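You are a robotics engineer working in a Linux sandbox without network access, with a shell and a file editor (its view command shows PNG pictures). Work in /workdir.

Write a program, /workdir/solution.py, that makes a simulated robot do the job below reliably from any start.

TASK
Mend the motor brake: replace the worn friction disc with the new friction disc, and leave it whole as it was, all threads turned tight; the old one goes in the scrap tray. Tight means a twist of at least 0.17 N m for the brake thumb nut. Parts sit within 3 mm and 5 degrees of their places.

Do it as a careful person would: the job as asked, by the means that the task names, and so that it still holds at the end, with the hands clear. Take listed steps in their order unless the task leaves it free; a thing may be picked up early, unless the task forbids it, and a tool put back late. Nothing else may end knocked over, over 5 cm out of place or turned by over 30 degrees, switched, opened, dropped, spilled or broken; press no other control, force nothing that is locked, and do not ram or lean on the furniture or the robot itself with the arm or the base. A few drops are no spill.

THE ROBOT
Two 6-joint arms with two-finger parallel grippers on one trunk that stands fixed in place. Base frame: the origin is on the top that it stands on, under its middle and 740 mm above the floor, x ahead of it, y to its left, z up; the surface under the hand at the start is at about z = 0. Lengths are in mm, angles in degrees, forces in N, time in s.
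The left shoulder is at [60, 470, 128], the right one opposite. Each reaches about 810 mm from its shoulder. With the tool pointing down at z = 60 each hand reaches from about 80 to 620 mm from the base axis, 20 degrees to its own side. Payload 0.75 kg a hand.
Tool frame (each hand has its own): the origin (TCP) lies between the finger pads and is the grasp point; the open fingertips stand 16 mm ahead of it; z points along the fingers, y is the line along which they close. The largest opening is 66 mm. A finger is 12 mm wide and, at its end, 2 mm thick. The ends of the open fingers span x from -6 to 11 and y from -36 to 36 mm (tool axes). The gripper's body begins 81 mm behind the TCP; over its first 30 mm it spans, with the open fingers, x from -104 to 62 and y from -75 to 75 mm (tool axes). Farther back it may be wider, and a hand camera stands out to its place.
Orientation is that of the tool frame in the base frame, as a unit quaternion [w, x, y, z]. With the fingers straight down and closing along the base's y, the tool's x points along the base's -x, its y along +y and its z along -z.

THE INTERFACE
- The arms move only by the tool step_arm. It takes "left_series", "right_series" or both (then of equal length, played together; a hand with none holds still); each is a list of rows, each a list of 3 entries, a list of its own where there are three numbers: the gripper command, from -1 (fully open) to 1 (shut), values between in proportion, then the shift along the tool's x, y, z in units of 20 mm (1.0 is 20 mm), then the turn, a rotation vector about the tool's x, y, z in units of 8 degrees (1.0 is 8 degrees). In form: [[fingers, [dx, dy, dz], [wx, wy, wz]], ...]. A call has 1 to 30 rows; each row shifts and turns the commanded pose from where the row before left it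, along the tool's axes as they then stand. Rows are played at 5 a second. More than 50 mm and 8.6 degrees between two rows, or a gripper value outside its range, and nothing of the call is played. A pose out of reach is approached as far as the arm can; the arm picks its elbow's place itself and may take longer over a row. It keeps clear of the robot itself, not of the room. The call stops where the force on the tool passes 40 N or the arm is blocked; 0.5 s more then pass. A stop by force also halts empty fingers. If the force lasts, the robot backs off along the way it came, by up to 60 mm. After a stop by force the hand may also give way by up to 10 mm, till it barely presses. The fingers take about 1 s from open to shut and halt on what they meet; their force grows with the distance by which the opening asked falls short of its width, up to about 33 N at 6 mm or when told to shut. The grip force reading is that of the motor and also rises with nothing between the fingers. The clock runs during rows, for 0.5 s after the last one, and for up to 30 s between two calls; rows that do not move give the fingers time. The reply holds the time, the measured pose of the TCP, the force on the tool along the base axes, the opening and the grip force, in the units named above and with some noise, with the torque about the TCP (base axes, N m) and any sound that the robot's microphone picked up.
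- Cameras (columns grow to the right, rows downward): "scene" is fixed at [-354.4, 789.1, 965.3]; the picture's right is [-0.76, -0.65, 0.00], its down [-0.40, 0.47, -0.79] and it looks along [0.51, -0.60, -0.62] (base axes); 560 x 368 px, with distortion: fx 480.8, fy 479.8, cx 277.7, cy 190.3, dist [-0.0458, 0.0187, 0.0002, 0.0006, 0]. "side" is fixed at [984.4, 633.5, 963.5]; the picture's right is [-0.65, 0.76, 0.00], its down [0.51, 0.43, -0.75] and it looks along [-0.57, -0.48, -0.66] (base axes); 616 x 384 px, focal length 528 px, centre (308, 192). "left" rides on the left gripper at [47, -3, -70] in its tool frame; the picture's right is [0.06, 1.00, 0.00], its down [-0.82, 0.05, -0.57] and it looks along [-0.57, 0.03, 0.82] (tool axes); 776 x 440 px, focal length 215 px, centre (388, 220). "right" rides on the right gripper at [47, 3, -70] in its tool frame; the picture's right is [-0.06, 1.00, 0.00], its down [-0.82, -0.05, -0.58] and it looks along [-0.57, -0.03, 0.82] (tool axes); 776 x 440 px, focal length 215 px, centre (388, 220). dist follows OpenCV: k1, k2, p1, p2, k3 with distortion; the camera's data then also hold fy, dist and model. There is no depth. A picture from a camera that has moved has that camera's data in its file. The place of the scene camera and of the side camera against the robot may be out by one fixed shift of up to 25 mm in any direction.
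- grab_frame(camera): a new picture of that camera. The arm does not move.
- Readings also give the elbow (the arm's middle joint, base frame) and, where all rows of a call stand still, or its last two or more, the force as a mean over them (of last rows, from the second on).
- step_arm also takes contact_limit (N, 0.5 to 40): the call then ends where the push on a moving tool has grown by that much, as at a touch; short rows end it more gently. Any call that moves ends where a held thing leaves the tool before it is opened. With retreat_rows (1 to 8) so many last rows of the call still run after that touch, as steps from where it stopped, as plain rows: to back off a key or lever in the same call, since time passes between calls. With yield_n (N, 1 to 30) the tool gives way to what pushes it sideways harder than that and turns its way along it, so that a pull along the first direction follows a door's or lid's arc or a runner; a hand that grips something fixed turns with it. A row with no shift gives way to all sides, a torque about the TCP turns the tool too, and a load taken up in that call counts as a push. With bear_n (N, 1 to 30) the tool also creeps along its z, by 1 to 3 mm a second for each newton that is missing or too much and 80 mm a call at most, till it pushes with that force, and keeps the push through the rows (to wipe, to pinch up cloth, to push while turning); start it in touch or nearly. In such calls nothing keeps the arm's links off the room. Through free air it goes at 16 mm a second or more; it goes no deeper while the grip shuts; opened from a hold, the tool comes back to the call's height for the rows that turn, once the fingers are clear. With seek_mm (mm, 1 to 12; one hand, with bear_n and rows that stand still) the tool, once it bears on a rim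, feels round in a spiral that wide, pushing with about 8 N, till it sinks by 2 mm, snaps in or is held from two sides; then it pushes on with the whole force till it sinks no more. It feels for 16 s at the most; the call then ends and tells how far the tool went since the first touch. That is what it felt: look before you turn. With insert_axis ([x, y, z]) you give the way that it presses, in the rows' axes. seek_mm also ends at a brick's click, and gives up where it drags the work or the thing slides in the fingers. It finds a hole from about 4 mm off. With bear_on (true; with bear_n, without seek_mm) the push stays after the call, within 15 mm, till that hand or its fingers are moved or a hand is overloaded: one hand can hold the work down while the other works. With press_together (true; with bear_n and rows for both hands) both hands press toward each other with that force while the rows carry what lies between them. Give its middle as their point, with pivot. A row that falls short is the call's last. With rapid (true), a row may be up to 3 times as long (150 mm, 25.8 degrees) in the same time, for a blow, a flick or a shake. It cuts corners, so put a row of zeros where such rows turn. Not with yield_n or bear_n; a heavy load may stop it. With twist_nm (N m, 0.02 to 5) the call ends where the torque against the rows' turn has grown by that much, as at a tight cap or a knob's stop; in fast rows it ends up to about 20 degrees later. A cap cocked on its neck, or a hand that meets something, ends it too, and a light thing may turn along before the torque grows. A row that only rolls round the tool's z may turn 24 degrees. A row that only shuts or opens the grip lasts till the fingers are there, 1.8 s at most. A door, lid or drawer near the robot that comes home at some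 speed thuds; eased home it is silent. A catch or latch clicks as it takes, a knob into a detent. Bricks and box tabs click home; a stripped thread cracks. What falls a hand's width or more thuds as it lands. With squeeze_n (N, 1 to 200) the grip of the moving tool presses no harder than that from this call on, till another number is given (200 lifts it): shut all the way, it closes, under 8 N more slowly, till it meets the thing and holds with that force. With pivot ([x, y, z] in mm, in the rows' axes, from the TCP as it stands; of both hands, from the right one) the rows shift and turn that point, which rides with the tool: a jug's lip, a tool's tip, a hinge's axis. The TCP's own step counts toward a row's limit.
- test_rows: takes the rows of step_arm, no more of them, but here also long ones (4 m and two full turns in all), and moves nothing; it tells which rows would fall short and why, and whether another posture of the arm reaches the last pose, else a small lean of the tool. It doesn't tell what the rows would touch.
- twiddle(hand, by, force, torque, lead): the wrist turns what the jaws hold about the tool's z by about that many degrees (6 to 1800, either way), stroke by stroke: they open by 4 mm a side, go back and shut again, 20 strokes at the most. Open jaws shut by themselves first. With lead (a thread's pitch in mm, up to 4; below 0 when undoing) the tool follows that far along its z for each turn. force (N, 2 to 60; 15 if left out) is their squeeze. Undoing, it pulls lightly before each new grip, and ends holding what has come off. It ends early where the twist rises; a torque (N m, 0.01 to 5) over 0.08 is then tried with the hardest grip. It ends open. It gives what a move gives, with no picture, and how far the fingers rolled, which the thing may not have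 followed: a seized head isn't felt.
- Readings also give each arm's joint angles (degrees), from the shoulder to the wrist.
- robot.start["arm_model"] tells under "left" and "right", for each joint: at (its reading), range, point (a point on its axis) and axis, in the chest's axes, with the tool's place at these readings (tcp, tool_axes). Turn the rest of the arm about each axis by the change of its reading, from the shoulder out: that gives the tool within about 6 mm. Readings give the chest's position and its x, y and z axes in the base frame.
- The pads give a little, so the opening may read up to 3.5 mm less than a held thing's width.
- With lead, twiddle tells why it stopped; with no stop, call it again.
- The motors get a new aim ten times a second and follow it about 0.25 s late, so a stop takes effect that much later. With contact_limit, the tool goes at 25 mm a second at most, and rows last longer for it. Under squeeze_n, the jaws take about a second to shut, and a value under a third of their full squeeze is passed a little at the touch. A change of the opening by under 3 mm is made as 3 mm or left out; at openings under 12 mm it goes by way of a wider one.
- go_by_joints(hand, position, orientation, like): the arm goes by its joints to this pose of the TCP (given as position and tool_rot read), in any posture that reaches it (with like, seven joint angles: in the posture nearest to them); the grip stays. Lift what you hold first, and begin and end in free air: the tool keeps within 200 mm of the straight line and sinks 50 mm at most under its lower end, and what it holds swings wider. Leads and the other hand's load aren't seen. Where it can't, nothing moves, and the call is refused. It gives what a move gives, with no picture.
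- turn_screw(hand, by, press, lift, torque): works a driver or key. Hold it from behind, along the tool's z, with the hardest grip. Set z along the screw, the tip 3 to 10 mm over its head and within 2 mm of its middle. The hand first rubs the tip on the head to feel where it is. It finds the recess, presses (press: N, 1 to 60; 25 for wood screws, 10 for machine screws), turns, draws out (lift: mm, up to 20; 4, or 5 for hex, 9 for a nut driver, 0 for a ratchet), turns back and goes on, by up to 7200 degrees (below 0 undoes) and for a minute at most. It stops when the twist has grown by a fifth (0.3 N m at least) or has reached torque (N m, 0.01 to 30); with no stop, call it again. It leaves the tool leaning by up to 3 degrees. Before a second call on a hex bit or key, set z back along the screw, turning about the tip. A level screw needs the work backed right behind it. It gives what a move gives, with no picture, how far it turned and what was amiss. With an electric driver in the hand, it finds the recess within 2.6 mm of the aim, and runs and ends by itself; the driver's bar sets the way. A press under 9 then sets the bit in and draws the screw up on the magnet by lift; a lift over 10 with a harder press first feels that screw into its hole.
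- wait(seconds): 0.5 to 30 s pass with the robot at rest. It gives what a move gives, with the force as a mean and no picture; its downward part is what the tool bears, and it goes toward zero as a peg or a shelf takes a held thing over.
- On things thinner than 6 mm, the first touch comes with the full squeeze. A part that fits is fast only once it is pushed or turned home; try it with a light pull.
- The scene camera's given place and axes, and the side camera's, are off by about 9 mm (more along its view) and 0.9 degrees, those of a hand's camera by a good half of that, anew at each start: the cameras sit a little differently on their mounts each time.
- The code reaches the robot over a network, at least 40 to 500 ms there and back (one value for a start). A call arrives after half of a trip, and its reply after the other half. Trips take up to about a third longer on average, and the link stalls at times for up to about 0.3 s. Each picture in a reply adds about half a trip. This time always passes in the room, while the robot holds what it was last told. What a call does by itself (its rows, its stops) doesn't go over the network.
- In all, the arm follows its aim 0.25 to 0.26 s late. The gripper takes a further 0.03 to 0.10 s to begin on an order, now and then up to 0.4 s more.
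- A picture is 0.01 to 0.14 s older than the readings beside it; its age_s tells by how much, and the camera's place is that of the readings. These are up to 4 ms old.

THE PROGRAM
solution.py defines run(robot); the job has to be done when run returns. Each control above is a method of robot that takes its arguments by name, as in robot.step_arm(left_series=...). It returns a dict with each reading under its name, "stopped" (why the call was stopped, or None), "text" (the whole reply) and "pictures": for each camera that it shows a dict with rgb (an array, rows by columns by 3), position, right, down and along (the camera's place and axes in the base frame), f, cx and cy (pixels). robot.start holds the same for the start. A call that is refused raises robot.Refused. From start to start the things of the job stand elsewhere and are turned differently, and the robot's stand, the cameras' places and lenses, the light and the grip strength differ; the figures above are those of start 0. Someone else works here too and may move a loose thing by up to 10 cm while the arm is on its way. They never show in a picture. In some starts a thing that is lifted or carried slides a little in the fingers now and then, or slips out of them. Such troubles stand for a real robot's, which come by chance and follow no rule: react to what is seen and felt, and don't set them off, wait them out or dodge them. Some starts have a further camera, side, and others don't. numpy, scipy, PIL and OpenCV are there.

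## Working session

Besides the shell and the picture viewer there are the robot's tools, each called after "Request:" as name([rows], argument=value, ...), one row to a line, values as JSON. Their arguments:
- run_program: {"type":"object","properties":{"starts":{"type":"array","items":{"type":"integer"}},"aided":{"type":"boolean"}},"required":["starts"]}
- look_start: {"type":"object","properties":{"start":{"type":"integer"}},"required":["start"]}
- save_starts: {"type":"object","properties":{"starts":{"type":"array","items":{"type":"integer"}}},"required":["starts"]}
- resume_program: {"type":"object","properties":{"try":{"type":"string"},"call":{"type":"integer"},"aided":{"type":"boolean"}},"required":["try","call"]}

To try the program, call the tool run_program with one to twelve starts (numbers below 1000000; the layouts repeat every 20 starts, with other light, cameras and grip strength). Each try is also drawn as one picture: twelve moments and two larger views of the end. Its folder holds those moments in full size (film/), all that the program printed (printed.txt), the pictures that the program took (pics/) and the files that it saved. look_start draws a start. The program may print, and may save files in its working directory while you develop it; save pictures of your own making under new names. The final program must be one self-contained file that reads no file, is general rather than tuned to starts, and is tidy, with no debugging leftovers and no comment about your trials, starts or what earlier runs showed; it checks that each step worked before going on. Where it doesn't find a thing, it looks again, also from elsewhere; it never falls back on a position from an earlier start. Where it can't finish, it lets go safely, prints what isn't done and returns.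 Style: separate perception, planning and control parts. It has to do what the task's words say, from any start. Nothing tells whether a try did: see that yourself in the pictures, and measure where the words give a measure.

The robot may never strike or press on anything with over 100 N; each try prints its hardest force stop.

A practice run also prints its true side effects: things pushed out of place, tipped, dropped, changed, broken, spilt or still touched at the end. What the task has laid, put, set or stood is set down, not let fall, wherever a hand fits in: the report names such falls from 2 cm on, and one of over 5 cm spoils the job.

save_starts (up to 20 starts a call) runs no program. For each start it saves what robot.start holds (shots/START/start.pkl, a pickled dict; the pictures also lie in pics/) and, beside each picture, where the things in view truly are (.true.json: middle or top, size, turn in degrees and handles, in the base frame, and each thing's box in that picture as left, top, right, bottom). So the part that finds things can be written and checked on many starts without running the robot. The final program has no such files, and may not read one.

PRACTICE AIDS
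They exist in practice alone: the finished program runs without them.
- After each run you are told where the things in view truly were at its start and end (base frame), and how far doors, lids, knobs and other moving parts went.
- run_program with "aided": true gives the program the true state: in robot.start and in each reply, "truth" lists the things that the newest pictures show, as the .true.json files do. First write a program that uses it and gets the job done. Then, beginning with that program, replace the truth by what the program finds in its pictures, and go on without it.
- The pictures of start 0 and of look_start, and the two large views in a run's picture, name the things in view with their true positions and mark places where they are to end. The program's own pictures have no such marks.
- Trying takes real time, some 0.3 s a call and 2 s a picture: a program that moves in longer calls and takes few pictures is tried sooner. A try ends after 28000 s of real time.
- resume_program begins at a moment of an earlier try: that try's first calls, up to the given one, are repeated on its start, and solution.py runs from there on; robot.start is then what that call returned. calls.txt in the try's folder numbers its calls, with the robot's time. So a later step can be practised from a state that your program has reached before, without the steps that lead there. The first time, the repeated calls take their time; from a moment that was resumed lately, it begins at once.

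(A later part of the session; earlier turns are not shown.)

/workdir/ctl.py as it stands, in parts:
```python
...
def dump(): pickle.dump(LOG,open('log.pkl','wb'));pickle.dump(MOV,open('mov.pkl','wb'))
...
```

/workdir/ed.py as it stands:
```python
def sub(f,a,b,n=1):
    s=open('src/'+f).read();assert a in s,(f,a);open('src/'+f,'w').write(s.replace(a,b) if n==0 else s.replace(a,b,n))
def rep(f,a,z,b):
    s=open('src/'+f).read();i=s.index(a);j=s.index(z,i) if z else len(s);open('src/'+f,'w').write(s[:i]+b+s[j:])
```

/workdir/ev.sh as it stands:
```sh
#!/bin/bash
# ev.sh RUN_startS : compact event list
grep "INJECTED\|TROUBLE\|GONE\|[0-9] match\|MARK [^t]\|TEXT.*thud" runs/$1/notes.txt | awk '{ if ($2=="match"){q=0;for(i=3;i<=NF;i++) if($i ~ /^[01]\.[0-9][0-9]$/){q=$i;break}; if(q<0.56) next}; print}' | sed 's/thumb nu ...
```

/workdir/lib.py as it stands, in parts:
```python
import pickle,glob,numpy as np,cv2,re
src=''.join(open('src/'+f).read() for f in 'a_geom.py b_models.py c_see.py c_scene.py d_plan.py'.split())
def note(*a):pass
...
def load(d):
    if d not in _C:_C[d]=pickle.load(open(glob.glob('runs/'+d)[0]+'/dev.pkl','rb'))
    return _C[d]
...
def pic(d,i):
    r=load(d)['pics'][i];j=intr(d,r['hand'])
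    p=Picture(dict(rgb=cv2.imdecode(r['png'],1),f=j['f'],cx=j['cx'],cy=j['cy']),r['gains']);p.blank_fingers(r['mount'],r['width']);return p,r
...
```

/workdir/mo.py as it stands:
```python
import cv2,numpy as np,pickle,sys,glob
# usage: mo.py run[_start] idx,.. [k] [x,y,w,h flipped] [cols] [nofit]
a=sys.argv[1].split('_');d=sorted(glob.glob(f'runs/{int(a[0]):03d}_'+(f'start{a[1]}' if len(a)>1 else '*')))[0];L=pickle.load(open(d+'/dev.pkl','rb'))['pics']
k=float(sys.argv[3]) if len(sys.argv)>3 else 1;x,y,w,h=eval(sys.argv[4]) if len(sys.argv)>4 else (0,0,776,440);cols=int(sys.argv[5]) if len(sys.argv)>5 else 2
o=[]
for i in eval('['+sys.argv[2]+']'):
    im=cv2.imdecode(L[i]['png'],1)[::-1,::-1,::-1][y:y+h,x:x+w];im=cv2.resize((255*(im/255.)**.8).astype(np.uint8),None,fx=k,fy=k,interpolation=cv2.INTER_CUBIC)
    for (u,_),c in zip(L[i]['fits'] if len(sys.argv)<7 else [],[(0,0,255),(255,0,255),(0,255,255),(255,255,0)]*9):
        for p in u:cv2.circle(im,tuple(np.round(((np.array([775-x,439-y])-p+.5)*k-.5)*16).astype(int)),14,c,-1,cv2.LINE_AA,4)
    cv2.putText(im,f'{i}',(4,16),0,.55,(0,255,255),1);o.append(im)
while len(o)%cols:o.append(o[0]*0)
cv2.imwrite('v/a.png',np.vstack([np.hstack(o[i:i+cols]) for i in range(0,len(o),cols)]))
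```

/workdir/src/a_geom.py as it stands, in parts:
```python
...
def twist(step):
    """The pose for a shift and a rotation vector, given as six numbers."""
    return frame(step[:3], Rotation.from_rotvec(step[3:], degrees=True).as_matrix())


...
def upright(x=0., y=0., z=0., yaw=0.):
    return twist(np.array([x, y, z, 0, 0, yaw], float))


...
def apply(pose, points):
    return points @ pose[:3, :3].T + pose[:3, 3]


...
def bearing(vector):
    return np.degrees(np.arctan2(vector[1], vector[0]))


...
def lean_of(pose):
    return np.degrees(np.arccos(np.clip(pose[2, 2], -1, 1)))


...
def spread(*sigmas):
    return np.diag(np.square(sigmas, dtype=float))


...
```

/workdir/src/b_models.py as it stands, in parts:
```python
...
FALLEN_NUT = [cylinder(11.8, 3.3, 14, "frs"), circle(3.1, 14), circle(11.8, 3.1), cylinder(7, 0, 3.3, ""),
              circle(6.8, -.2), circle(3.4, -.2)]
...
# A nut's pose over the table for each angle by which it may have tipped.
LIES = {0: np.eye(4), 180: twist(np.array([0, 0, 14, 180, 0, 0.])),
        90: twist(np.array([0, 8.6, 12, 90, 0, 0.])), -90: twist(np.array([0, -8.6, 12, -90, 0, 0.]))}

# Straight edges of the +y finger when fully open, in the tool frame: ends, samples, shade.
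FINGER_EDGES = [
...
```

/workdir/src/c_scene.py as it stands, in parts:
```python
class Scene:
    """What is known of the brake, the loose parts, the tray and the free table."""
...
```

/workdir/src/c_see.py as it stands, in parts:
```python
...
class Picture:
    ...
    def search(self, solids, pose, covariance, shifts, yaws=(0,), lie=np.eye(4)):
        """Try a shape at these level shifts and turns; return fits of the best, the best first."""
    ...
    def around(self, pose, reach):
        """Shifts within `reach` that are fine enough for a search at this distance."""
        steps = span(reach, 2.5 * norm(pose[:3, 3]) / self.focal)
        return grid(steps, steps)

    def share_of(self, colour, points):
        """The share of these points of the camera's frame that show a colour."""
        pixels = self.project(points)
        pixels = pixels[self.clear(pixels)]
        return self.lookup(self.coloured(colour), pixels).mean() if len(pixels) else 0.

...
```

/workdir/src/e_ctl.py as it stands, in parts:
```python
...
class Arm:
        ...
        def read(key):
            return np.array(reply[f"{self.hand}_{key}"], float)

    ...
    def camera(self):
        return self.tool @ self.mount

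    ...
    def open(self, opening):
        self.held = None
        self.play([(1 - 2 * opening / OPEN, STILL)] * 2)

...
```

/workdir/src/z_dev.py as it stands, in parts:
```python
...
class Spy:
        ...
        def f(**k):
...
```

```bash
cd /workdir && cat t_nut3.py; cat t_low.py; cat t_map.py; cat st.py; du -sh runs
```

```text
from t_bias import *
C=[(pic(d,i)[0],pose) for d,i,pose in pickle.load(open('v/nuts.pkl','rb'))]
H=[]
for d in [x[5:] for x in sorted(glob.glob('runs/018_*')+glob.glob('runs/017_*'))]:
    D=load(d);L=D['pics']
    for i,r in enumerate(L):
        if r.get('held') and 'nut' in r['held'] and not L[i-1].get('held',1) and norm(L[i-1]['tool'][:2,3]-r['brake'][:2,3])<60:H.append((pic(d,i)[0],inv(r['mount'])@r['hold'],r['mount']))
print(len(H))
def test(tag,S):
    v=[]
    for p,pose in C:
        f=p.fit(S,pose,spread(4,4,6,.3,.3,1),(5,4,3,3,2,2));v.append(np.r_[untwist(inv(pose)@f.pose)[[0,2]],f.quality])
    h=[]
    for p,pose,m in H:
        f=p.fit(S,pose,spread(4,4,6,1.5,1.5,3),(9,7,5,4,3,2,2));e=gap(m@pose,m@f.pose);h.append([e[0],-e[2],f.quality])
    print('%-34s'%tag,np.mean(v,0),np.std(v,0)[:2],'| held',np.mean(h,0),np.std(h,0)[:2])
test('old',NUT)
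for rr in (12,12.15):
  for hole in (3.3,):
    test(f'r{rr} fr',[cylinder(rr,3.3,14),circle(hole,14,-1),cylinder(7,0,3.3,'')])
    test(f'r{rr} r',[cylinder(rr,3.3,14,'r'),circle(hole,14,-1),cylinder(7,0,3.3,'')])
    test(f'r{rr} rb',[cylinder(rr,3.3,14,'rb'),circle(hole,14,-1),cylinder(7,0,3.3,'')])
    test(f'r{rr} frb',[cylinder(rr,3.3,14,'frb'),circle(hole,14,-1),cylinder(7,0,3.3,'')])
    for zf in (13.4,):
      for b in ('','b'):
        test(f'r{rr} r+f{zf} shade {b}',[cylinder(rr,3.3,14,'r'+b),cylinder(rr,zf,zf,'f',1),circle(hole,14,-1),cylinder(7,0,3.3,'')])
from lib import *
exec(open('src/e_ctl.py').read())
D=load('018_start112');L=D['pics']
class A:pass
for i,r in enumerate(L):
    if r.get('held') and not L[i-1].get('held') and not L[i+1].get('held') and r['tool'][2,3]>120:
        st=D['marks'][max(c for c in D['marks'] if c<r['call'])][1];s=Scene();s.alignment.state=st['state'];s.tray=st['tray'];s.covered=st['covered']
        for p,(pl,po,li,t) in zip(s.parts,st['parts']):p.place,p.pose,p.lift=pl,po,li
        a=A();a.held=next(p for p in s.parts if p.name==r['held']);a.held.place='hand';a.tool=r['tool'];a.hold=r['hold']
        goal=L[i+1]['tool'].copy();off=(a.tool[2,3]-(a.tool@a.hold)[2,3]);goal[2,3]=25+off
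        w=low_way(s,a,goal,156+off)
        print(r['held'],[(int(norm(p[:2,3]-s.brake[:2,3])),int(p[2,3]-off)) for p in w])
from lib import *
import sys
class A:pass
def mk(hand,r=None):
    a=A();a.hand=hand;a.side=1 if hand=='left' else -1;a.chain=A();a.chain.shoulder=np.array([60,470.*a.side,128])
    if r:a.camera=r['tool']@r['mount']
    return a
o=[]
for d in sys.argv[1:]:
    D=load(d);s=Scene();st=D['marks'][min(D['marks'])][1];s.alignment.state=st['state'];s.tray=st['tray'];s.new.place='table';s.new.pose=st['parts'][6][1]
    for i,r in enumerate(D['pics']):
        if r['call']>min(D['marks']):break
        if r['tool'][2,3]>215:p,r=pic(d,i);s.see_table(mk(r['hand'],r),p)
    arms=[mk('left'),mk('right')]
    h=s.heights(None,16);im=np.zeros((*MAP_SHAPE,3),np.uint8);im[...,0]=s.table['left']*150;im[...,1]=s.table['right']*110;im[...,2]=np.clip(h*1.2+60*(h>0),0,255)
    im=cv2.resize(im,None,fx=2.6,fy=2.6,interpolation=0)
    def dr(pose,r,c):
        u=(pose[:2,3]-CELLS[0])[::-1]/4*2.6;cv2.circle(im,tuple(u.astype(int)),int(r*.65),c,1);v=u+pose[:2,1][::-1]*40;cv2.line(im,tuple(u.astype(int)),tuple(v.astype(int)),c,1)
    for part in [s.fan,*s.nuts,s.magnet,s.armature]:
        for arm,g in grips(s,arms,part,s.pose_of(part),tilts=(0,) if part in s.nuts else TILTS):
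            spot=parking_beside_nuts(s,arms,arm,part,g)
            if spot is not None:break
        print(d,part.name,arm.hand,round(180-lean_of(g)),spot is not None and (spot[:2,3],round(wrap(heading_of(spot@g)-outward(arm,spot)))))
        if spot is not None:part.place,part.pose='table',spot;dr(spot,part.radius,(255,255,255))
    for part in [s.new,s.fan,*s.nuts,s.magnet,s.armature]:
        if part.place=='table':
            arm,g=grips(s,arms,part,part.pose,[s.brake@part.seat])[0];print('   pick',part.name,arm.hand,round(180-lean_of(g)),round(wrap(heading_of(part.pose@g)-outward(arm,part.pose))),hindrance(s.heights(part),part,g,part.pose[None]))
    for arm in arms:
        spot=parking(s,arm,s.nuts[0],[grasp_of(s.nuts[0],90,t) for t in ROCKING],(-120,-90,-60,60,90,120));print('   turn',arm.hand,spot is not None and spot[:2,3])
        if spot is not None:dr(spot,20,(0,255,255))
    o.append(np.ascontiguousarray(im[::-1,::-1]))
sheet(o,2)
import glob,re,sys,numpy as np
np.set_printoptions(precision=1,suppress=True,linewidth=200)
V=lambda l,k=0:np.array(re.findall(r'\[(.*?)\]',l)[k].split(),float)
for d in sorted(glob.glob(f'runs/{sys.argv[1]}_*')):
    part=None;line='';put=[];last=None
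    for l in open(d+'/notes.txt'):
        w=l.split()
        if len(w)<2:continue
        if w[1]=='held':part=w[2]+(w[3][0] if w[3][0].isalpha() else '')
        if w[1]=='put':put.append(('' if last=='put' else '| ')+'%.0f:%.0f'%(V(l)[2],V(l,1)[2]))
        last=w[1]
        if w[1]=='press':v=V(l);line+=' %s(%.1f,%.1f|%.0f)'%('~' if float(w[2]) else '',v[0],v[1],v[2]-float(w[3]))
        if w[1]=='align':line+='a' if line.endswith('a') else ' a'
        if w[1]=='seated':
            if sys.argv[2] in part or sys.argv[2]=='nut' and part[-2:] in('tt',):print(d[-3:],part,line,'S',V(l)[:3])
            line=''
    if sys.argv[2]=='put':print(d[-3:],*put)
3.2G	runs
```

```bash
cd /workdir && cp -r src old/c5 && ./ev.sh 019_start111 | tail -40; python3 mo.py 19_111 64,65,66,68 1 0,0,776,440 2
```

```text
244|492 MARK set_aside magnet
265|527 match armature 0.74 0 [273.02 435.91 -0.15 0. 0. 80.86]
265|527 MARK set_aside armature
287|566 match worn disc 0.77 0 [ 302.55 -244.21 4.22 0. 0. -40.18]
287|566 MARK scrap worn disc
290|573 match new disc 0.95 0 [301.01 194.28 12.99 0. 0. 6.57]
292|576 match new disc 0.96 0 [301.38 193.83 12.44 0. 0. 6.61]
325|625 MARK refit new disc
327|630 match armature 0.72 0 [271.8 436.15 0.32 0. 0. 80.86]
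329|633 match armature 0.80 0 [272.89 435.85 -0.31 0. 0. 80.94]
363|685 MARK refit armature
365|690 match magnet 0.98 0 [332.78 318.14 0.87 0. 0. 60.91]
367|692 match magnet 0.96 0 [332.89 317.64 0.96 0. 0. 60.94]
393|731 MARK refit magnet
396|740 match right nut 1.00 0 [ 167.75 -120.22 -4.83 0. 0. -17.44]
398|743 match right nut 0.95 0 [ 167.91 -120.09 -3.23 0. 0. -17.44]
510|972 MARK refit right nut
513|982 match left nut 0.95 0 [170.93 130.1 0.98 0. 0. 17.99]
515|985 match left nut 0.97 0 [171.12 130.18 1.56 0. 0. 17.98]
522|998 TROUBLE the left nut has left the fingers
533|1012 match left nut 0.76 0 [241.18 94.03 3.17 0. 0. 0. ]
535|1017 match left nut 0.76 0 [243.03 91.02 0.41 0. 0. -2.98]
537|1020 match left nut 0.60 -90 [241.97 88.32 -1.41 -0. -0. -93.73]
537|1020 TROUBLE the left nut lies another way than it seemed
548|1037 match left nut 0.63 90 [242.42 91. 2.77 0. 0. -18.89]
548|1037 TROUBLE the left nut lies another way than it seemed
559|1054 match left nut 0.66 0 [241.91 89.46 2.01 0. 0. -18.89]
559|1054 TROUBLE the left nut lies another way than it seemed
568|1067 match left nut 0.74 0 [243.04 91.45 -0.44 0. 0. -22.95]
570|1070 match left nut 0.60 -90 [241.11 88.21 -2.63 -0. -0. -97.24]
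570|1070 TROUBLE the left nut lies another way than it seemed
581|1088 match left nut 0.63 90 [243.24 90.84 0.35 0. 0. -22.7 ]
581|1088 TROUBLE the left nut lies another way than it seemed
592|1106 match left nut 0.68 0 [242.84 90.94 4.63 0. 0. -22.7 ]
592|1106 TROUBLE the left nut lies another way than it seemed
601|1119 match left nut 0.68 0 [243.08 92.33 2.26 0. 0. -25.79]
603|1122 match left nut 0.59 -90 [241.03 88.99 0.64 0. 0. -85.54]
603|1122 TROUBLE the left nut lies another way than it seemed
610|1132 MARK recover
611|1136 MARK stand_clear
```

View /workdir/v/a.png

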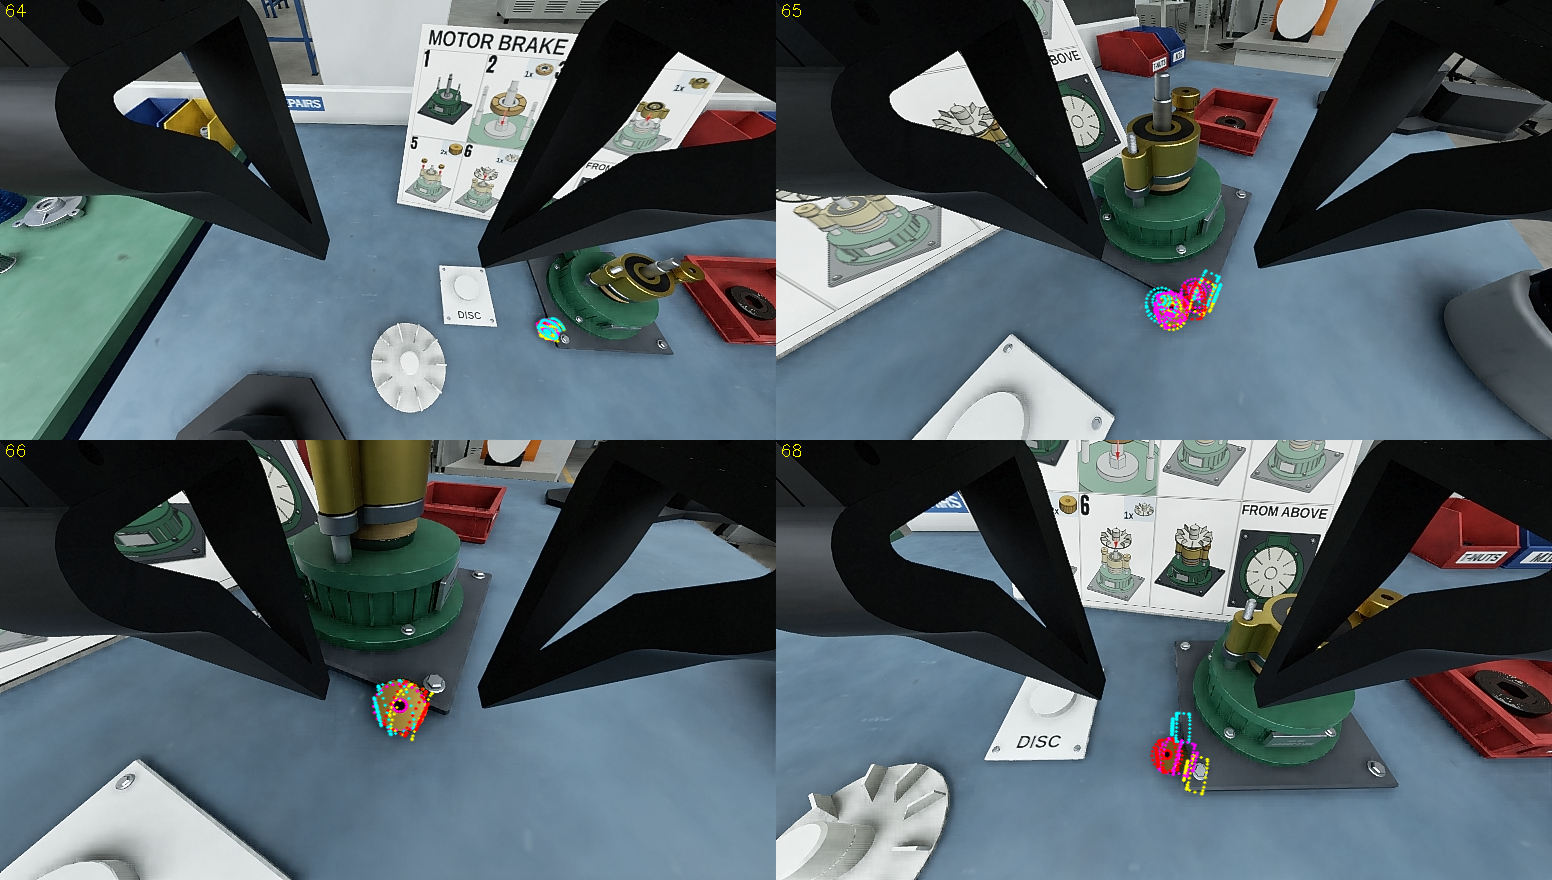

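```bash
cd /workdir && cat > t_lie.py <<'EOF'
from lib import *
import sys,time
class A:pass
def cases():
    out=[]
    for d in [x[5:] for x in sorted(glob.glob('runs/01[4-9]_*')+glob.glob('runs/02*'))]:
        try:L=load(d)['pics']
        except Exception:continue
        idx=None
        for l in open('runs/'+d+'/notes.txt'):
            w=l.split()
            if len(w)>2 and w[1]=='pic':idx=int(w[2]);seen=False
            elif len(w)>4 and w[1]=='match' and w[4]=='nut' and not l.split(' ',1)[1].startswith(' ') and not seen:
                seen=True;r=L[idx]
                if not r.get('truth') or '[' not in l:continue
                v=np.array(re.findall(r'\[(.*?)\]',l)[0].split(),float)
                T=[t for t in r['truth'] if 'nut' in t[0] and norm(np.array(t[1][:2])-v[:2])<25] if isinstance(r['truth'][0],(list,tuple)) else None
                if T:out.append((d,idx,v,T[0],float(w[5]),int(w[6])))
    return out
if __name__=='__main__':
    r=load('019_start111')['pics'][66];print(r['truth'])
    C=cases();print(len(C));pickle.dump(C,open('v/lies.pkl','wb'))
    for c in C:
        if abs(c[3][-1])>5 or c[5]:print(c[0],c[1],int(load(c[0])['pics'][c[1]]['tool'][2,3]),c[2],c[3],c[4:])
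EOF
python3 t_lie.py | cut -c1-900
```

```text
[{'name': 'new friction disc', 'centre': [295.0, 0.0, 63.0], 'size': [52.0, 52.0, 9.0], 'yaw': -150.0, 'tilt': 0, 'foot_top_z': [58.0, 67.0]}, {'name': 'brake armature', 'centre': [295.0, 0.0, 71.0], 'size': [101.0, 58.0, 8.0], 'yaw': -90.0, 'tilt': 0, 'foot_top_z': [67.0, 75.0]}, {'name': 'brake magnet', 'centre': [294.0, 0.0, 89.0], 'size': [99.0, 58.0, 26.0], 'yaw': -90.0, 'tilt': 0, 'foot_top_z': [76.0, 102.0]}, {'name': 'brake thumb nut', 'centre': [237.0, 88.0, 10.0], 'size': [24.0, 24.0, 14.0], 'yaw': -124.0, 'tilt': 44, 'foot_top_z': [-6.0, 27.0]}, {'name': 'brake thumb nut', 'centre': [295.0, -41.0, 109.0], 'size': [24.0, 24.0, 14.0], 'yaw': -137.0, 'tilt': 0, 'foot_top_z': [102.0, 116.0]}, {'name': 'white brake fan', 'centre': [186.0, 296.0, 16.0], 'size': [104.0, 104.0, 32.0], 'yaw': -54.0, 'tilt': 0, 'foot_top_z': [0.0, 32.0]}, {'name': 'scrap', 'top': [298.0, -252.0, 5.0], '
0
```

```bash
cd /workdir && python3 st.py 019 put | cut -c1-420
```

```text
103 | 2:0 -1:4 -1:3 -1:6 | -1:1 -2:8 | 1:3 0:7 0:10 | 7:-2 5:-4 3:-3 -1:-3 -1:-4 | -0:1 -2:17 -3:29 | 0:2 -0:19
104 | -1:6 -2:28 | 1:4 1:12 | 1:1 -2:8 -2:8 -1:10 | 1:-3 1:11 | -0:16 -0:35 | 0:2 0:12
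108 | 0:1 -2:0 -3:2 -3:7 | 1:-0 1:16 | 2:1 1:3 1:10 | 7:-4 4:-3 4:-4 3:-2 | 1:-2 -2:4 -2:16 | 2:2 -1:4 -1:11
109 | -1:8 -1:29 | 0:2 0:10 | 1:3 0:10 | 6:-2 4:-3 3:-2 | 2:14 2:20 | 1:4 2:8
111 | 1:26 1:30 | 1:4 1:7 1:8 | 1:2 0:9 | 2:12 2:2 2:2 | 2:34 | 2:10 | 1:14
113 | 0:-0 -2:1 -3:8 -3:6 | 2:12 2:10 | 0:7 0:11 | 4:-1 1:2 -1:3 -3:12 -4:20 | -1:2 -3:12 -3:32 | -2:1 -2:12
114 | 1:2 1:6 1:5 | 0:4 0:13 | 0:4 0:11 | 2:0 1:25 | 1:1 1:6 1:5 | 1:8 1:16
115 | 1:22 0:30 | 1:4 1:6 1:12 | 1:3 0:15 | 2:-3 1:14 | 2:4 2:31 | 1:8 1:10
116 | -0:10 -0:18 | 0:25 -0:21 | 0:19 0:14 | 6:3 6:4 | -0:3 -0:18 | 2:5 2:7 2:4 | -1:0 -1:16 | 4:17 4:17 | 0:14 0:25
117 | 0:5 -0:20 | 1:21 1:25 | 3:0 1:7 1:14 | 4:-5 3:-3 2:-2 1:-3 | -0:13 -1:37 | 2:7 2:8
118 | 0:13 0:20 | 1:10 1:18 | 1:6 1:15 | 0:-3 -0:10 | 4:2 4:2 4:2 | 4:9 4:7
127 | 2:2 1:18 | 1:4 1:19 | 0:12 -0:26 | 8:-3 7:-4 | 5:6 2:6 -1:22 -1:19 | 2:0 2:6 2:8
```

```bash
cd /workdir && python3 - <<'EOF'
s=open('t_lie.py').read()
s=s.replace("T=[t for t in r['truth'] if 'nut' in t[0] and norm(np.array(t[1][:2])-v[:2])<25] if isinstance(r['truth'][0],(list,tuple)) else None","T=[(t['centre'],t['yaw'],t['tilt']) for t in [t if isinstance(t,dict) else dict(name=t[0],centre=t[1],yaw=t[2],tilt=t[3]) for t in r['truth']] if 'nut' in t['name'] and norm(np.array(t['centre'][:2])-v[:2])<25]")
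s=s.replace("r=load('019_start111')['pics'][66];print(r['truth'])\n    ","")
s=s.replace("float(w[5]),int(w[6]))","float(w[5]),int(w[6]) if w[6].lstrip('-').isdigit() else 0)")
open('t_lie.py','w').write(s)
EOF
python3 t_lie.py | cut -c1-200
```

```text
193
016_start21 2 299 [219.07 325.14   0.17   0.     0.     1.91] ([213.0, 326.0, 7.0], 25.0, 180) (1.0, 0)
016_start21 3 95 [219.35 321.58   1.84   0.     0.     1.97] ([213.0, 326.0, 7.0], 25.0, 180) (0.94, 180)
016_start21 5 112 [219.72 321.58  -0.29   0.     0.     2.  ] ([213.0, 326.0, 7.0], 25.0, 180) (0.93, 180)
016_start21 6 41 [219.79 320.84   0.66   0.     0.     2.1 ] ([213.0, 326.0, 7.0], 25.0, 180) (0.92, 180)
017_start40 18 300 [212.11 120.79  -0.33   0.     0.    -0.05] ([209.0, 121.0, 7.0], -177.0, 180) (0.83, 180)
017_start40 20 109 [212.84 118.77   1.05   0.     0.    -0.01] ([209.0, 121.0, 7.0], -177.0, 180) (0.84, 180)
017_start40 21 43 [212.83 117.53  -0.07   0.     0.     0.07] ([209.0, 121.0, 7.0], -177.0, 180) (0.71, 180)
017_start42 18 299 [260.51 147.47   1.93   0.     0.    74.59] ([269.0, 148.0, 12.0], -110.0, 90) (0.7, 90)
017_start42 20 113 [261.01 143.43  -0.87   0.     0.    74.25] ([269.0, 148.0, 12.0], -110.0, 90) (0.73, -90)
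017_start42 22 126 [261.59 145.64  -9.88   7.43   8.86  70.71] ([269.0, 148.0, 12.0], -110.0, 90) (0.63, 0)
017_start42 24 86 [261.27 140.   -13.61   0.     0.    70.74] ([269.0, 148.0, 12.0], -110.0, 90) (0.67, 90)
017_start42 29 300 [ 330.31 -168.49    2.89    0.      0.     44.42] ([341.0, -156.0, 7.0], -66.0, 180) (0.87, 90)
017_start42 31 113 [ 334.71 -159.27   -0.06    0.      0.     44.45] ([341.0, -156.0, 7.0], -66.0, 180) (0.93, 180)
017_start42 33 125 [ 334.06 -159.3    -1.78    0.      0.     44.45] ([341.0, -156.0, 7.0], -66.0, 180) (0.97, 180)
017_start42 34 40 [ 333.57 -158.44   -0.59    0.      0.     44.42] ([341.0, -156.0, 7.0], -66.0, 180) (0.89, 180)
017_start47 19 299 [230.71 219.69   0.45   0.     0.   -89.76] ([226.0, 225.0, 12.0], -87.0, 90) (0.79, -90)
017_start47 22 291 [230.56 219.93  -0.65   0.     0.   -89.57] ([226.0, 225.0, 12.0], -87.0, 90) (0.74, 90)
017_start47 31 299 [231.39 219.35   1.23   0.     0.   -89.94] ([226.0, 225.0, 12.0], -87.0, 90) (0.76, -90)
017_start47 33 111 [231.46 218.81   0.39   0.     0.   -89.71] ([226.0, 225.0, 12.0], -87.0, 90) (0.68, 90)
017_start47 35 124 [234.26 218.44  -3.82   0.     0.   -88.26] ([226.0, 225.0, 12.0], -87.0, 90) (0.82, -90)
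017_start47 37 91 [236.3  218.18  -4.07   0.     0.   -87.24] ([226.0, 225.0, 12.0], -87.0, 90) (0.69, -90)
017_start47 38 38 [235.39 218.34  -0.52   0.     0.   -86.6 ] ([226.0, 225.0, 12.0], -87.0, 90) (0.66, -90)
017_start50 44 289 [ 23.77 -51.08   2.82   0.     0.    29.24] ([27.0, -55.0, 12.0], -78.0, 90) (0.66, -90)
017_start50 46 129 [ 26.1  -54.89   1.86   0.     0.   104.1 ] ([27.0, -55.0, 12.0], -78.0, 90) (0.87, -90)
017_start50 47 122 [ 24.51 -56.55  -2.29   0.     0.   102.89] ([27.0, -55.0, 12.0], -78.0, 90) (0.79, 90)
017_start50 49 151 [ 28.06 -54.02   0.64   0.     0.    12.27] ([27.0, -55.0, 12.0], -78.0, 90) (0.64, -90)
017_start50 59 111 [ 66.68 -61.69  -2.01   0.     0.    -0.06] ([70.0, -61.0, 7.0], -156.0, 180) (0.86, 180)
017_start50 60 38 [ 67.24 -60.53  -0.55   0.     0.    -0.07] ([70.0, -61.0, 7.0], -156.0, 180) (0.86, 180)
017_start50 62 291 [ 23.61 -56.11   2.17   0.     0.    -0.02] ([27.0, -55.0, 12.0], -78.0, 90) (0.8, 180)
017_start52 23 299 [265.81 148.69   0.33   0.     0.   -13.63] ([273.0, 145.0, 12.0], 172.0, 90) (0.75, 90)
017_start52 25 111 [263.55 143.82  -3.16   0.     0.   -11.  ] ([273.0, 145.0, 12.0], 172.0, 90) (0.79, -90)
017_start52 27 123 [263.62 143.61  -3.46   0.     0.    -8.67] ([273.0, 145.0, 12.0], 172.0, 90) (0.85, -90)
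017_start52 28 38 [263.99 142.06  -2.87   0.     0.    -8.41] ([273.0, 145.0, 12.0], 172.0, 90) (0.81, -90)
018_start116 27 113 [176.06 286.98   1.28   0.     0.   -44.78] ([191.0, 304.0, 7.0], -79.0, 0) (0.27, -90)
018_start116 31 128 [179.56 286.05   3.13   0.     0.   -29.76] ([191.0, 304.0, 7.0], -79.0, 0) (0.19, -90)
019_start111 64 300 [241.18  94.03   3.17   0.     0.     0.  ] ([237.0, 88.0, 10.0], -124.0, 44) (0.76, 0)
019_start111 65 116 [243.03  91.02   0.41   0.     0.    -2.98] ([237.0, 88.0, 10.0], -124.0, 44) (0.76, 0)
019_start111 66 42 [241.97  88.32  -1.41  -0.    -0.   -93.73] ([237.0, 88.0, 10.0], -124.0, 44) (0.6, -90)
019_start111 68 125 [242.42  91.     2.77   0.     0.   -18.89] ([237.0, 88.0, 10.0], -124.0, 44) (0.63, 90)
019_start111 70 97 [241.91  89.46   2.01   0.     0.   -18.89] ([237.0, 88.0, 10.0], -124.0, 44) (0.66, 0)
019_start111 71 109 [243.04  91.45  -0.44   0.     0.   -22.95] ([237.0, 88.0, 10.0], -124.0, 44) (0.74, 0)
019_start111 72 41 [241.11  88.21  -2.63  -0.    -0.   -97.24] ([237.0, 88.0, 10.0], -124.0, 44) (0.6, -90)
019_start111 74 123 [243.24  90.84   0.35   0.     0.   -22.7 ] ([237.0, 88.0, 10.0], -124.0, 44) (0.63, 90)
019_start111 76 97 [242.84  90.94   4.63   0.     0.   -22.7 ] ([237.0, 88.0, 10.0], -124.0, 44) (0.68, 0)
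019_start111 77 114 [243.08  92.33   2.26   0.     0.   -25.79] ([237.0, 88.0, 10.0], -124.0, 44) (0.68, 0)
019_start111 78 46 [241.03  88.99   0.64   0.     0.   -85.54] ([237.0, 88.0, 10.0], -124.0, 44) (0.59, -90)
019_start116 60 299 [184.63 251.26   0.42   0.     0.    -2.96] ([188.0, 252.0, 7.0], 27.0, 180) (1.0, 0)
019_start116 61 112 [183.2  249.98  -0.38   0.     0.    -2.96] ([188.0, 252.0, 7.0], 27.0, 180) (0.95, 0)
019_start116 62 41 [183.55 249.44  -0.29   0.     0.    -2.92] ([188.0, 252.0, 7.0], 27.0, 180) (0.84, 180)
019_start116 64 124 [183.74 249.55  -1.94   0.     0.    -2.91] ([188.0, 252.0, 7.0], 27.0, 180) (0.95, 0)
019_start116 65 94 [183.61 249.42   0.95   0.     0.    -2.85] ([188.0, 252.0, 7.0], 27.0, 180) (0.84, 180)
019_start116 67 112 [183.47 250.09   1.6    0.     0.    -2.89] ([188.0, 252.0, 7.0], 27.0, 180) (0.93, 180)
019_start116 68 43 [183.56 248.92  -1.32   0.     0.    -2.85] ([188.0, 252.0, 7.0], 27.0, 180) (0.91, 180)
```

```bash
cd /workdir && python3 - <<'EOF'
from ed import *
rep('b_models.py',"LIES = {0:","# Straight edges",'''LIES = {angle: twist(np.array([0, 0, {0: 8.6, 180: 5.4}.get(angle, 12), angle, 0, 0.])) @ upright(z=-8.6)
        for angle in (0, 180, 90, -90, 45, -45, 135, -135)}

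''')
EOF
cat > t_lie2.py <<'EOF'
from lib import *
import sys,time
class A:pass
C=pickle.load(open('v/lies.pkl','rb'))
sel=[c for c in C if abs(c[3][-1])>5]+[c for c in C if abs(c[3][-1])<=5][::9]
for d,i,v,T,q,tp in sel:
    p,r=pic(d,i)
    if not int(sys.argv[1])<r['tool'][2,3]<int(sys.argv[2]):continue
    a=A();a.camera=r['tool']@r['mount'];s=Scene();part=s.nuts[0]
    pose=upright(v[0],v[1],0,v[5]);shifts=p.around(inv(a.camera)@pose,8);row={}
    for tipped in LIES:
        solids,doubt=(FALLEN_NUT,spread(4,4,4,*([8,8,8] if tipped%90 else [2,2,2]))) if tipped else (part.solids,spread(6,6,4,.6,.6,8))
        turns=np.arange(-90,90,15) if tipped%180 else (0,)
        b=(0,0,0)
        for fit in p.search(solids,inv(a.camera)@pose,doubt,shifts,turns,LIES[tipped]):
            qq=fit.quality*min(1,p.share_of(part.colour,apply(fit.pose,part.ring))/.65);f=a.camera@fit.pose
            if qq>b[0]:b=qq,lean_of(f),bearing(f[:2,2])
        row[tipped]=b
    best=max(row,key=lambda k:row[k][0])
    print(d,i,int(r['tool'][2,3]),'T',T[1:], ' '.join('%d:%.2f'%(k,b[0]) for k,b in row.items()),'best',best,'lean %.0f bear %.0f'%row[best][1:])
EOF
(python3 t_lie2.py 0 60 > v/l1.txt &  python3 t_lie2.py 60 200 > v/l2.txt; wait); cat v/l1.txt; echo; cat v/l2.txt
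```

```text
016_start21 6 41 T (25.0, 180) 0:0.66 180:0.92 90:0.47 -90:0.64 45:0.66 -45:0.61 135:0.71 -135:0.57 best 180 lean 179 bear -18
017_start40 21 43 T (-177.0, 180) 0:0.61 180:0.71 90:0.48 -90:0.48 45:0.54 -45:0.63 135:0.47 -135:0.49 best 180 lean 179 bear -49
017_start42 34 40 T (-66.0, 180) 0:0.68 180:0.90 90:0.58 -90:0.53 45:0.65 -45:0.71 135:0.67 -135:0.87 best 180 lean 179 bear 30
017_start47 38 38 T (-87.0, 90) 0:0.55 180:0.25 90:0.55 -90:0.72 45:0.57 -45:0.39 135:0.59 -135:0.58 best -90 lean 90 bear 4
017_start50 60 38 T (-156.0, 180) 0:0.50 180:0.80 90:0.58 -90:0.48 45:0.36 -45:0.64 135:0.68 -135:0.65 best 180 lean 179 bear 134
017_start52 28 38 T (172.0, 90) 0:0.50 180:0.39 90:0.63 -90:0.85 45:0.49 -45:0.56 135:0.45 -135:0.54 best -90 lean 90 bear 82
019_start111 66 42 T (-124.0, 44) 0:0.55 180:0.38 90:0.51 -90:0.63 45:0.82 -45:0.82 135:0.54 -135:0.58 best -45 lean 38 bear 92
019_start111 72 41 T (-124.0, 44) 0:0.45 180:0.39 90:0.50 -90:0.61 45:0.76 -45:0.80 135:0.67 -135:0.66 best -45 lean 30 bear 83
019_start111 78 46 T (-124.0, 44) 0:0.53 180:0.41 90:0.57 -90:0.55 45:0.69 -45:0.82 135:0.59 -135:0.60 best -45 lean 32 bear 91
019_start116 62 41 T (27.0, 180) 0:0.63 180:0.84 90:0.48 -90:0.47 45:0.69 -45:0.69 135:0.64 -135:0.65 best 180 lean 178 bear -38
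019_start116 68 43 T (27.0, 180) 0:0.68 180:0.90 90:0.52 -90:0.63 45:0.55 -45:0.71 135:0.64 -135:0.54 best 180 lean 178 bear -59
017_start42 38 38 T (31.0, 0) 0:0.95 180:0.59 90:0.52 -90:0.49 45:0.74 -45:0.66 135:0.46 -135:0.37 best 0 lean 0 bear -161
018_start102 63 47 T (-90.0, 0) 0:0.97 180:0.59 90:0.51 -90:0.45 45:0.75 -45:0.78 135:0.54 -135:0.43 best 0 lean 0 bear -122
018_start110 19 56 T (-127.0, 0) 0:0.95 180:0.63 90:0.45 -90:0.51 45:0.72 -45:0.75 135:0.35 -135:0.47 best 0 lean 0 bear 111
019_start104 19 54 T (-120.0, 0) 0:1.00 180:0.61 90:0.47 -90:0.55 45:0.86 -45:0.77 135:0.42 -135:0.57 best 0 lean 0 bear -141
019_start111 19 57 T (-134.0, 0) 0:1.00 180:0.55 90:0.52 -90:0.63 45:0.80 -45:0.87 135:0.44 -135:0.62 best 0 lean 0 bear 83
019_start115 19 56 T (-140.0, 0) 0:0.84 180:0.59 90:0.44 -90:0.64 45:0.73 -45:0.81 135:0.35 -135:0.47 best 0 lean 0 bear 180
019_start118 79 45 T (-96.0, 0) 0:1.00 180:0.58 90:0.61 -90:0.44 45:0.81 -45:0.86 135:0.58 -135:0.45 best 0 lean 0 bear -131

016_start21 3 95 T (25.0, 180) 0:0.87 180:0.93 90:0.63 -90:0.63 45:0.74 -45:0.78 135:0.88 -135:0.62 best 180 lean 179 bear -57
016_start21 5 112 T (25.0, 180) 0:0.92 180:0.93 90:0.70 -90:0.72 45:0.82 -45:0.82 135:0.86 -135:0.68 best 180 lean 180 bear -79
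017_start40 20 109 T (-177.0, 180) 0:0.84 180:0.84 90:0.64 -90:0.63 45:0.70 -45:0.69 135:0.59 -135:0.55 best 180 lean 179 bear -34
017_start42 20 113 T (-110.0, 90) 0:0.52 180:0.56 90:0.57 -90:0.76 45:0.55 -45:0.54 135:0.54 -135:0.60 best -90 lean 90 bear 164
017_start42 22 126 T (-110.0, 90) 0:0.43 180:0.52 90:0.64 -90:0.66 45:0.57 -45:0.64 135:0.54 -135:0.61 best -90 lean 90 bear 161
017_start42 24 86 T (-110.0, 90) 0:0.37 180:0.61 90:0.54 -90:0.85 45:0.54 -45:0.56 135:0.52 -135:0.55 best -90 lean 92 bear 161
017_start42 31 113 T (-66.0, 180) 0:0.87 180:0.92 90:0.58 -90:0.70 45:0.65 -45:0.61 135:0.62 -135:0.81 best 180 lean 179 bear -33
017_start42 33 125 T (-66.0, 180) 0:0.82 180:0.96 90:0.67 -90:0.68 45:0.66 -45:0.72 135:0.71 -135:0.78 best 180 lean 179 bear -96
017_start47 33 111 T (-87.0, 90) 0:0.32 180:0.41 90:0.63 -90:0.79 45:0.61 -45:0.52 135:0.50 -135:0.49 best -90 lean 90 bear 2
017_start47 35 124 T (-87.0, 90) 0:0.24 180:0.39 90:0.57 -90:0.43 45:0.62 -45:0.56 135:0.46 -135:0.49 best 45 lean 35 bear -158
017_start47 37 91 T (-87.0, 90) 0:0.45 180:0.41 90:0.55 -90:0.76 45:0.63 -45:0.48 135:0.36 -135:0.51 best -90 lean 90 bear 3
017_start50 46 129 T (-78.0, 90) 0:0.51 180:0.52 90:0.69 -90:0.87 45:0.67 -45:0.65 135:0.56 -135:0.67 best -90 lean 90 bear -166
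017_start50 47 122 T (-78.0, 90) 0:0.47 180:0.49 90:0.55 -90:0.72 45:0.69 -45:0.59 135:0.60 -135:0.67 best -90 lean 90 bear -168
017_start50 49 151 T (-78.0, 90) 0:0.45 180:0.60 90:0.67 -90:0.61 45:0.75 -45:0.70 135:0.57 -135:0.61 best 45 lean 29 bear 1
017_start50 59 111 T (-156.0, 180) 0:0.63 180:0.81 90:0.52 -90:0.55 45:0.76 -45:0.69 135:0.61 -135:0.72 best 180 lean 180 bear 25
017_start52 25 111 T (172.0, 90) 0:0.61 180:0.52 90:0.56 -90:0.61 45:0.54 -45:0.61 135:0.54 -135:0.56 best -90 lean 90 bear 92
017_start52 27 123 T (172.0, 90) 0:0.53 180:0.51 90:0.57 -90:0.84 45:0.61 -45:0.63 135:0.56 -135:0.66 best -90 lean 90 bear 82
019_start111 65 116 T (-124.0, 44) 0:0.84 180:0.51 90:0.51 -90:0.57 45:0.72 -45:0.81 135:0.65 -135:0.51 best 0 lean 0 bear -58
019_start111 68 125 T (-124.0, 44) 0:0.47 180:0.42 90:0.61 -90:0.67 45:0.57 -45:0.93 135:0.49 -135:0.52 best -45 lean 42 bear 91
019_start111 70 97 T (-124.0, 44) 0:0.66 180:0.44 90:0.60 -90:0.58 45:0.69 -45:0.92 135:0.64 -135:0.43 best -45 lean 42 bear 81
019_start111 71 109 T (-124.0, 44) 0:0.79 180:0.44 90:0.54 -90:0.61 45:0.72 -45:0.94 135:0.61 -135:0.48 best -45 lean 41 bear 94
019_start111 74 123 T (-124.0, 44) 0:0.45 180:0.37 90:0.67 -90:0.69 45:0.57 -45:0.94 135:0.54 -135:0.51 best -45 lean 43 bear 85
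019_start111 76 97 T (-124.0, 44) 0:0.66 180:0.37 90:0.63 -90:0.44 45:0.70 -45:0.96 135:0.63 -135:0.43 best -45 lean 41 bear 80
019_start111 77 114 T (-124.0, 44) 0:0.71 180:0.44 90:0.61 -90:0.54 45:0.70 -45:0.92 135:0.62 -135:0.42 best -45 lean 43 bear 92
019_start116 61 112 T (27.0, 180) 0:0.97 180:0.93 90:0.66 -90:0.57 45:0.72 -45:0.77 135:0.69 -135:0.75 best 0 lean 0 bear -83
019_start116 64 124 T (27.0, 180) 0:0.95 180:0.92 90:0.63 -90:0.67 45:0.75 -45:0.77 135:0.59 -135:0.56 best 0 lean 0 bear -78
019_start116 65 94 T (27.0, 180) 0:0.84 180:0.87 90:0.69 -90:0.58 45:0.79 -45:0.80 135:0.72 -135:0.60 best 180 lean 178 bear -50
019_start116 67 112 T (27.0, 180) 0:0.87 180:0.89 90:0.63 -90:0.73 45:0.67 -45:0.81 135:0.55 -135:0.71 best 180 lean 179 bear -50
016_start21 7 71 T (-2.0, 0) 0:0.89 180:0.70 90:0.49 -90:0.51 45:0.79 -45:0.80 135:0.66 -135:0.50 best 0 lean 0 bear -77
018_start107 67 99 T (-115.0, 0) 0:0.84 180:0.58 90:0.57 -90:0.45 45:0.75 -45:0.84 135:0.61 -135:0.39 best -45 lean 19 bear 70
018_start112 70 99 T (-115.0, 0) 0:0.95 180:0.70 90:0.62 -90:0.48 45:0.87 -45:0.92 135:0.64 -135:0.47 best 0 lean 0 bear -111
018_start119 61 101 T (-84.0, 0) 0:0.87 180:0.65 90:0.67 -90:0.49 45:0.67 -45:0.83 135:0.59 -135:0.42 best 0 lean 0 bear 149
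019_start108 61 94 T (-139.0, 0) 0:0.92 180:0.71 90:0.51 -90:0.66 45:0.88 -45:0.81 135:0.26 -135:0.64 best 0 lean 0 bear 78
019_start113 62 97 T (-97.0, 0) 0:1.00 180:0.64 90:0.57 -90:0.47 45:0.83 -45:0.92 135:0.60 -135:0.39 best 0 lean 0 bear -136
019_start116 69 68 T (-49.0, 0) 0:0.97 180:0.61 90:0.53 -90:0.65 45:0.92 -45:0.82 135:0.60 -135:0.46 best 0 lean 0 bear -108
019_start117 61 96 T (-75.0, 0) 0:0.95 180:0.62 90:0.57 -90:0.56 45:0.83 -45:0.90 135:0.61 -135:0.44 best 0 lean 0 bear -179
```

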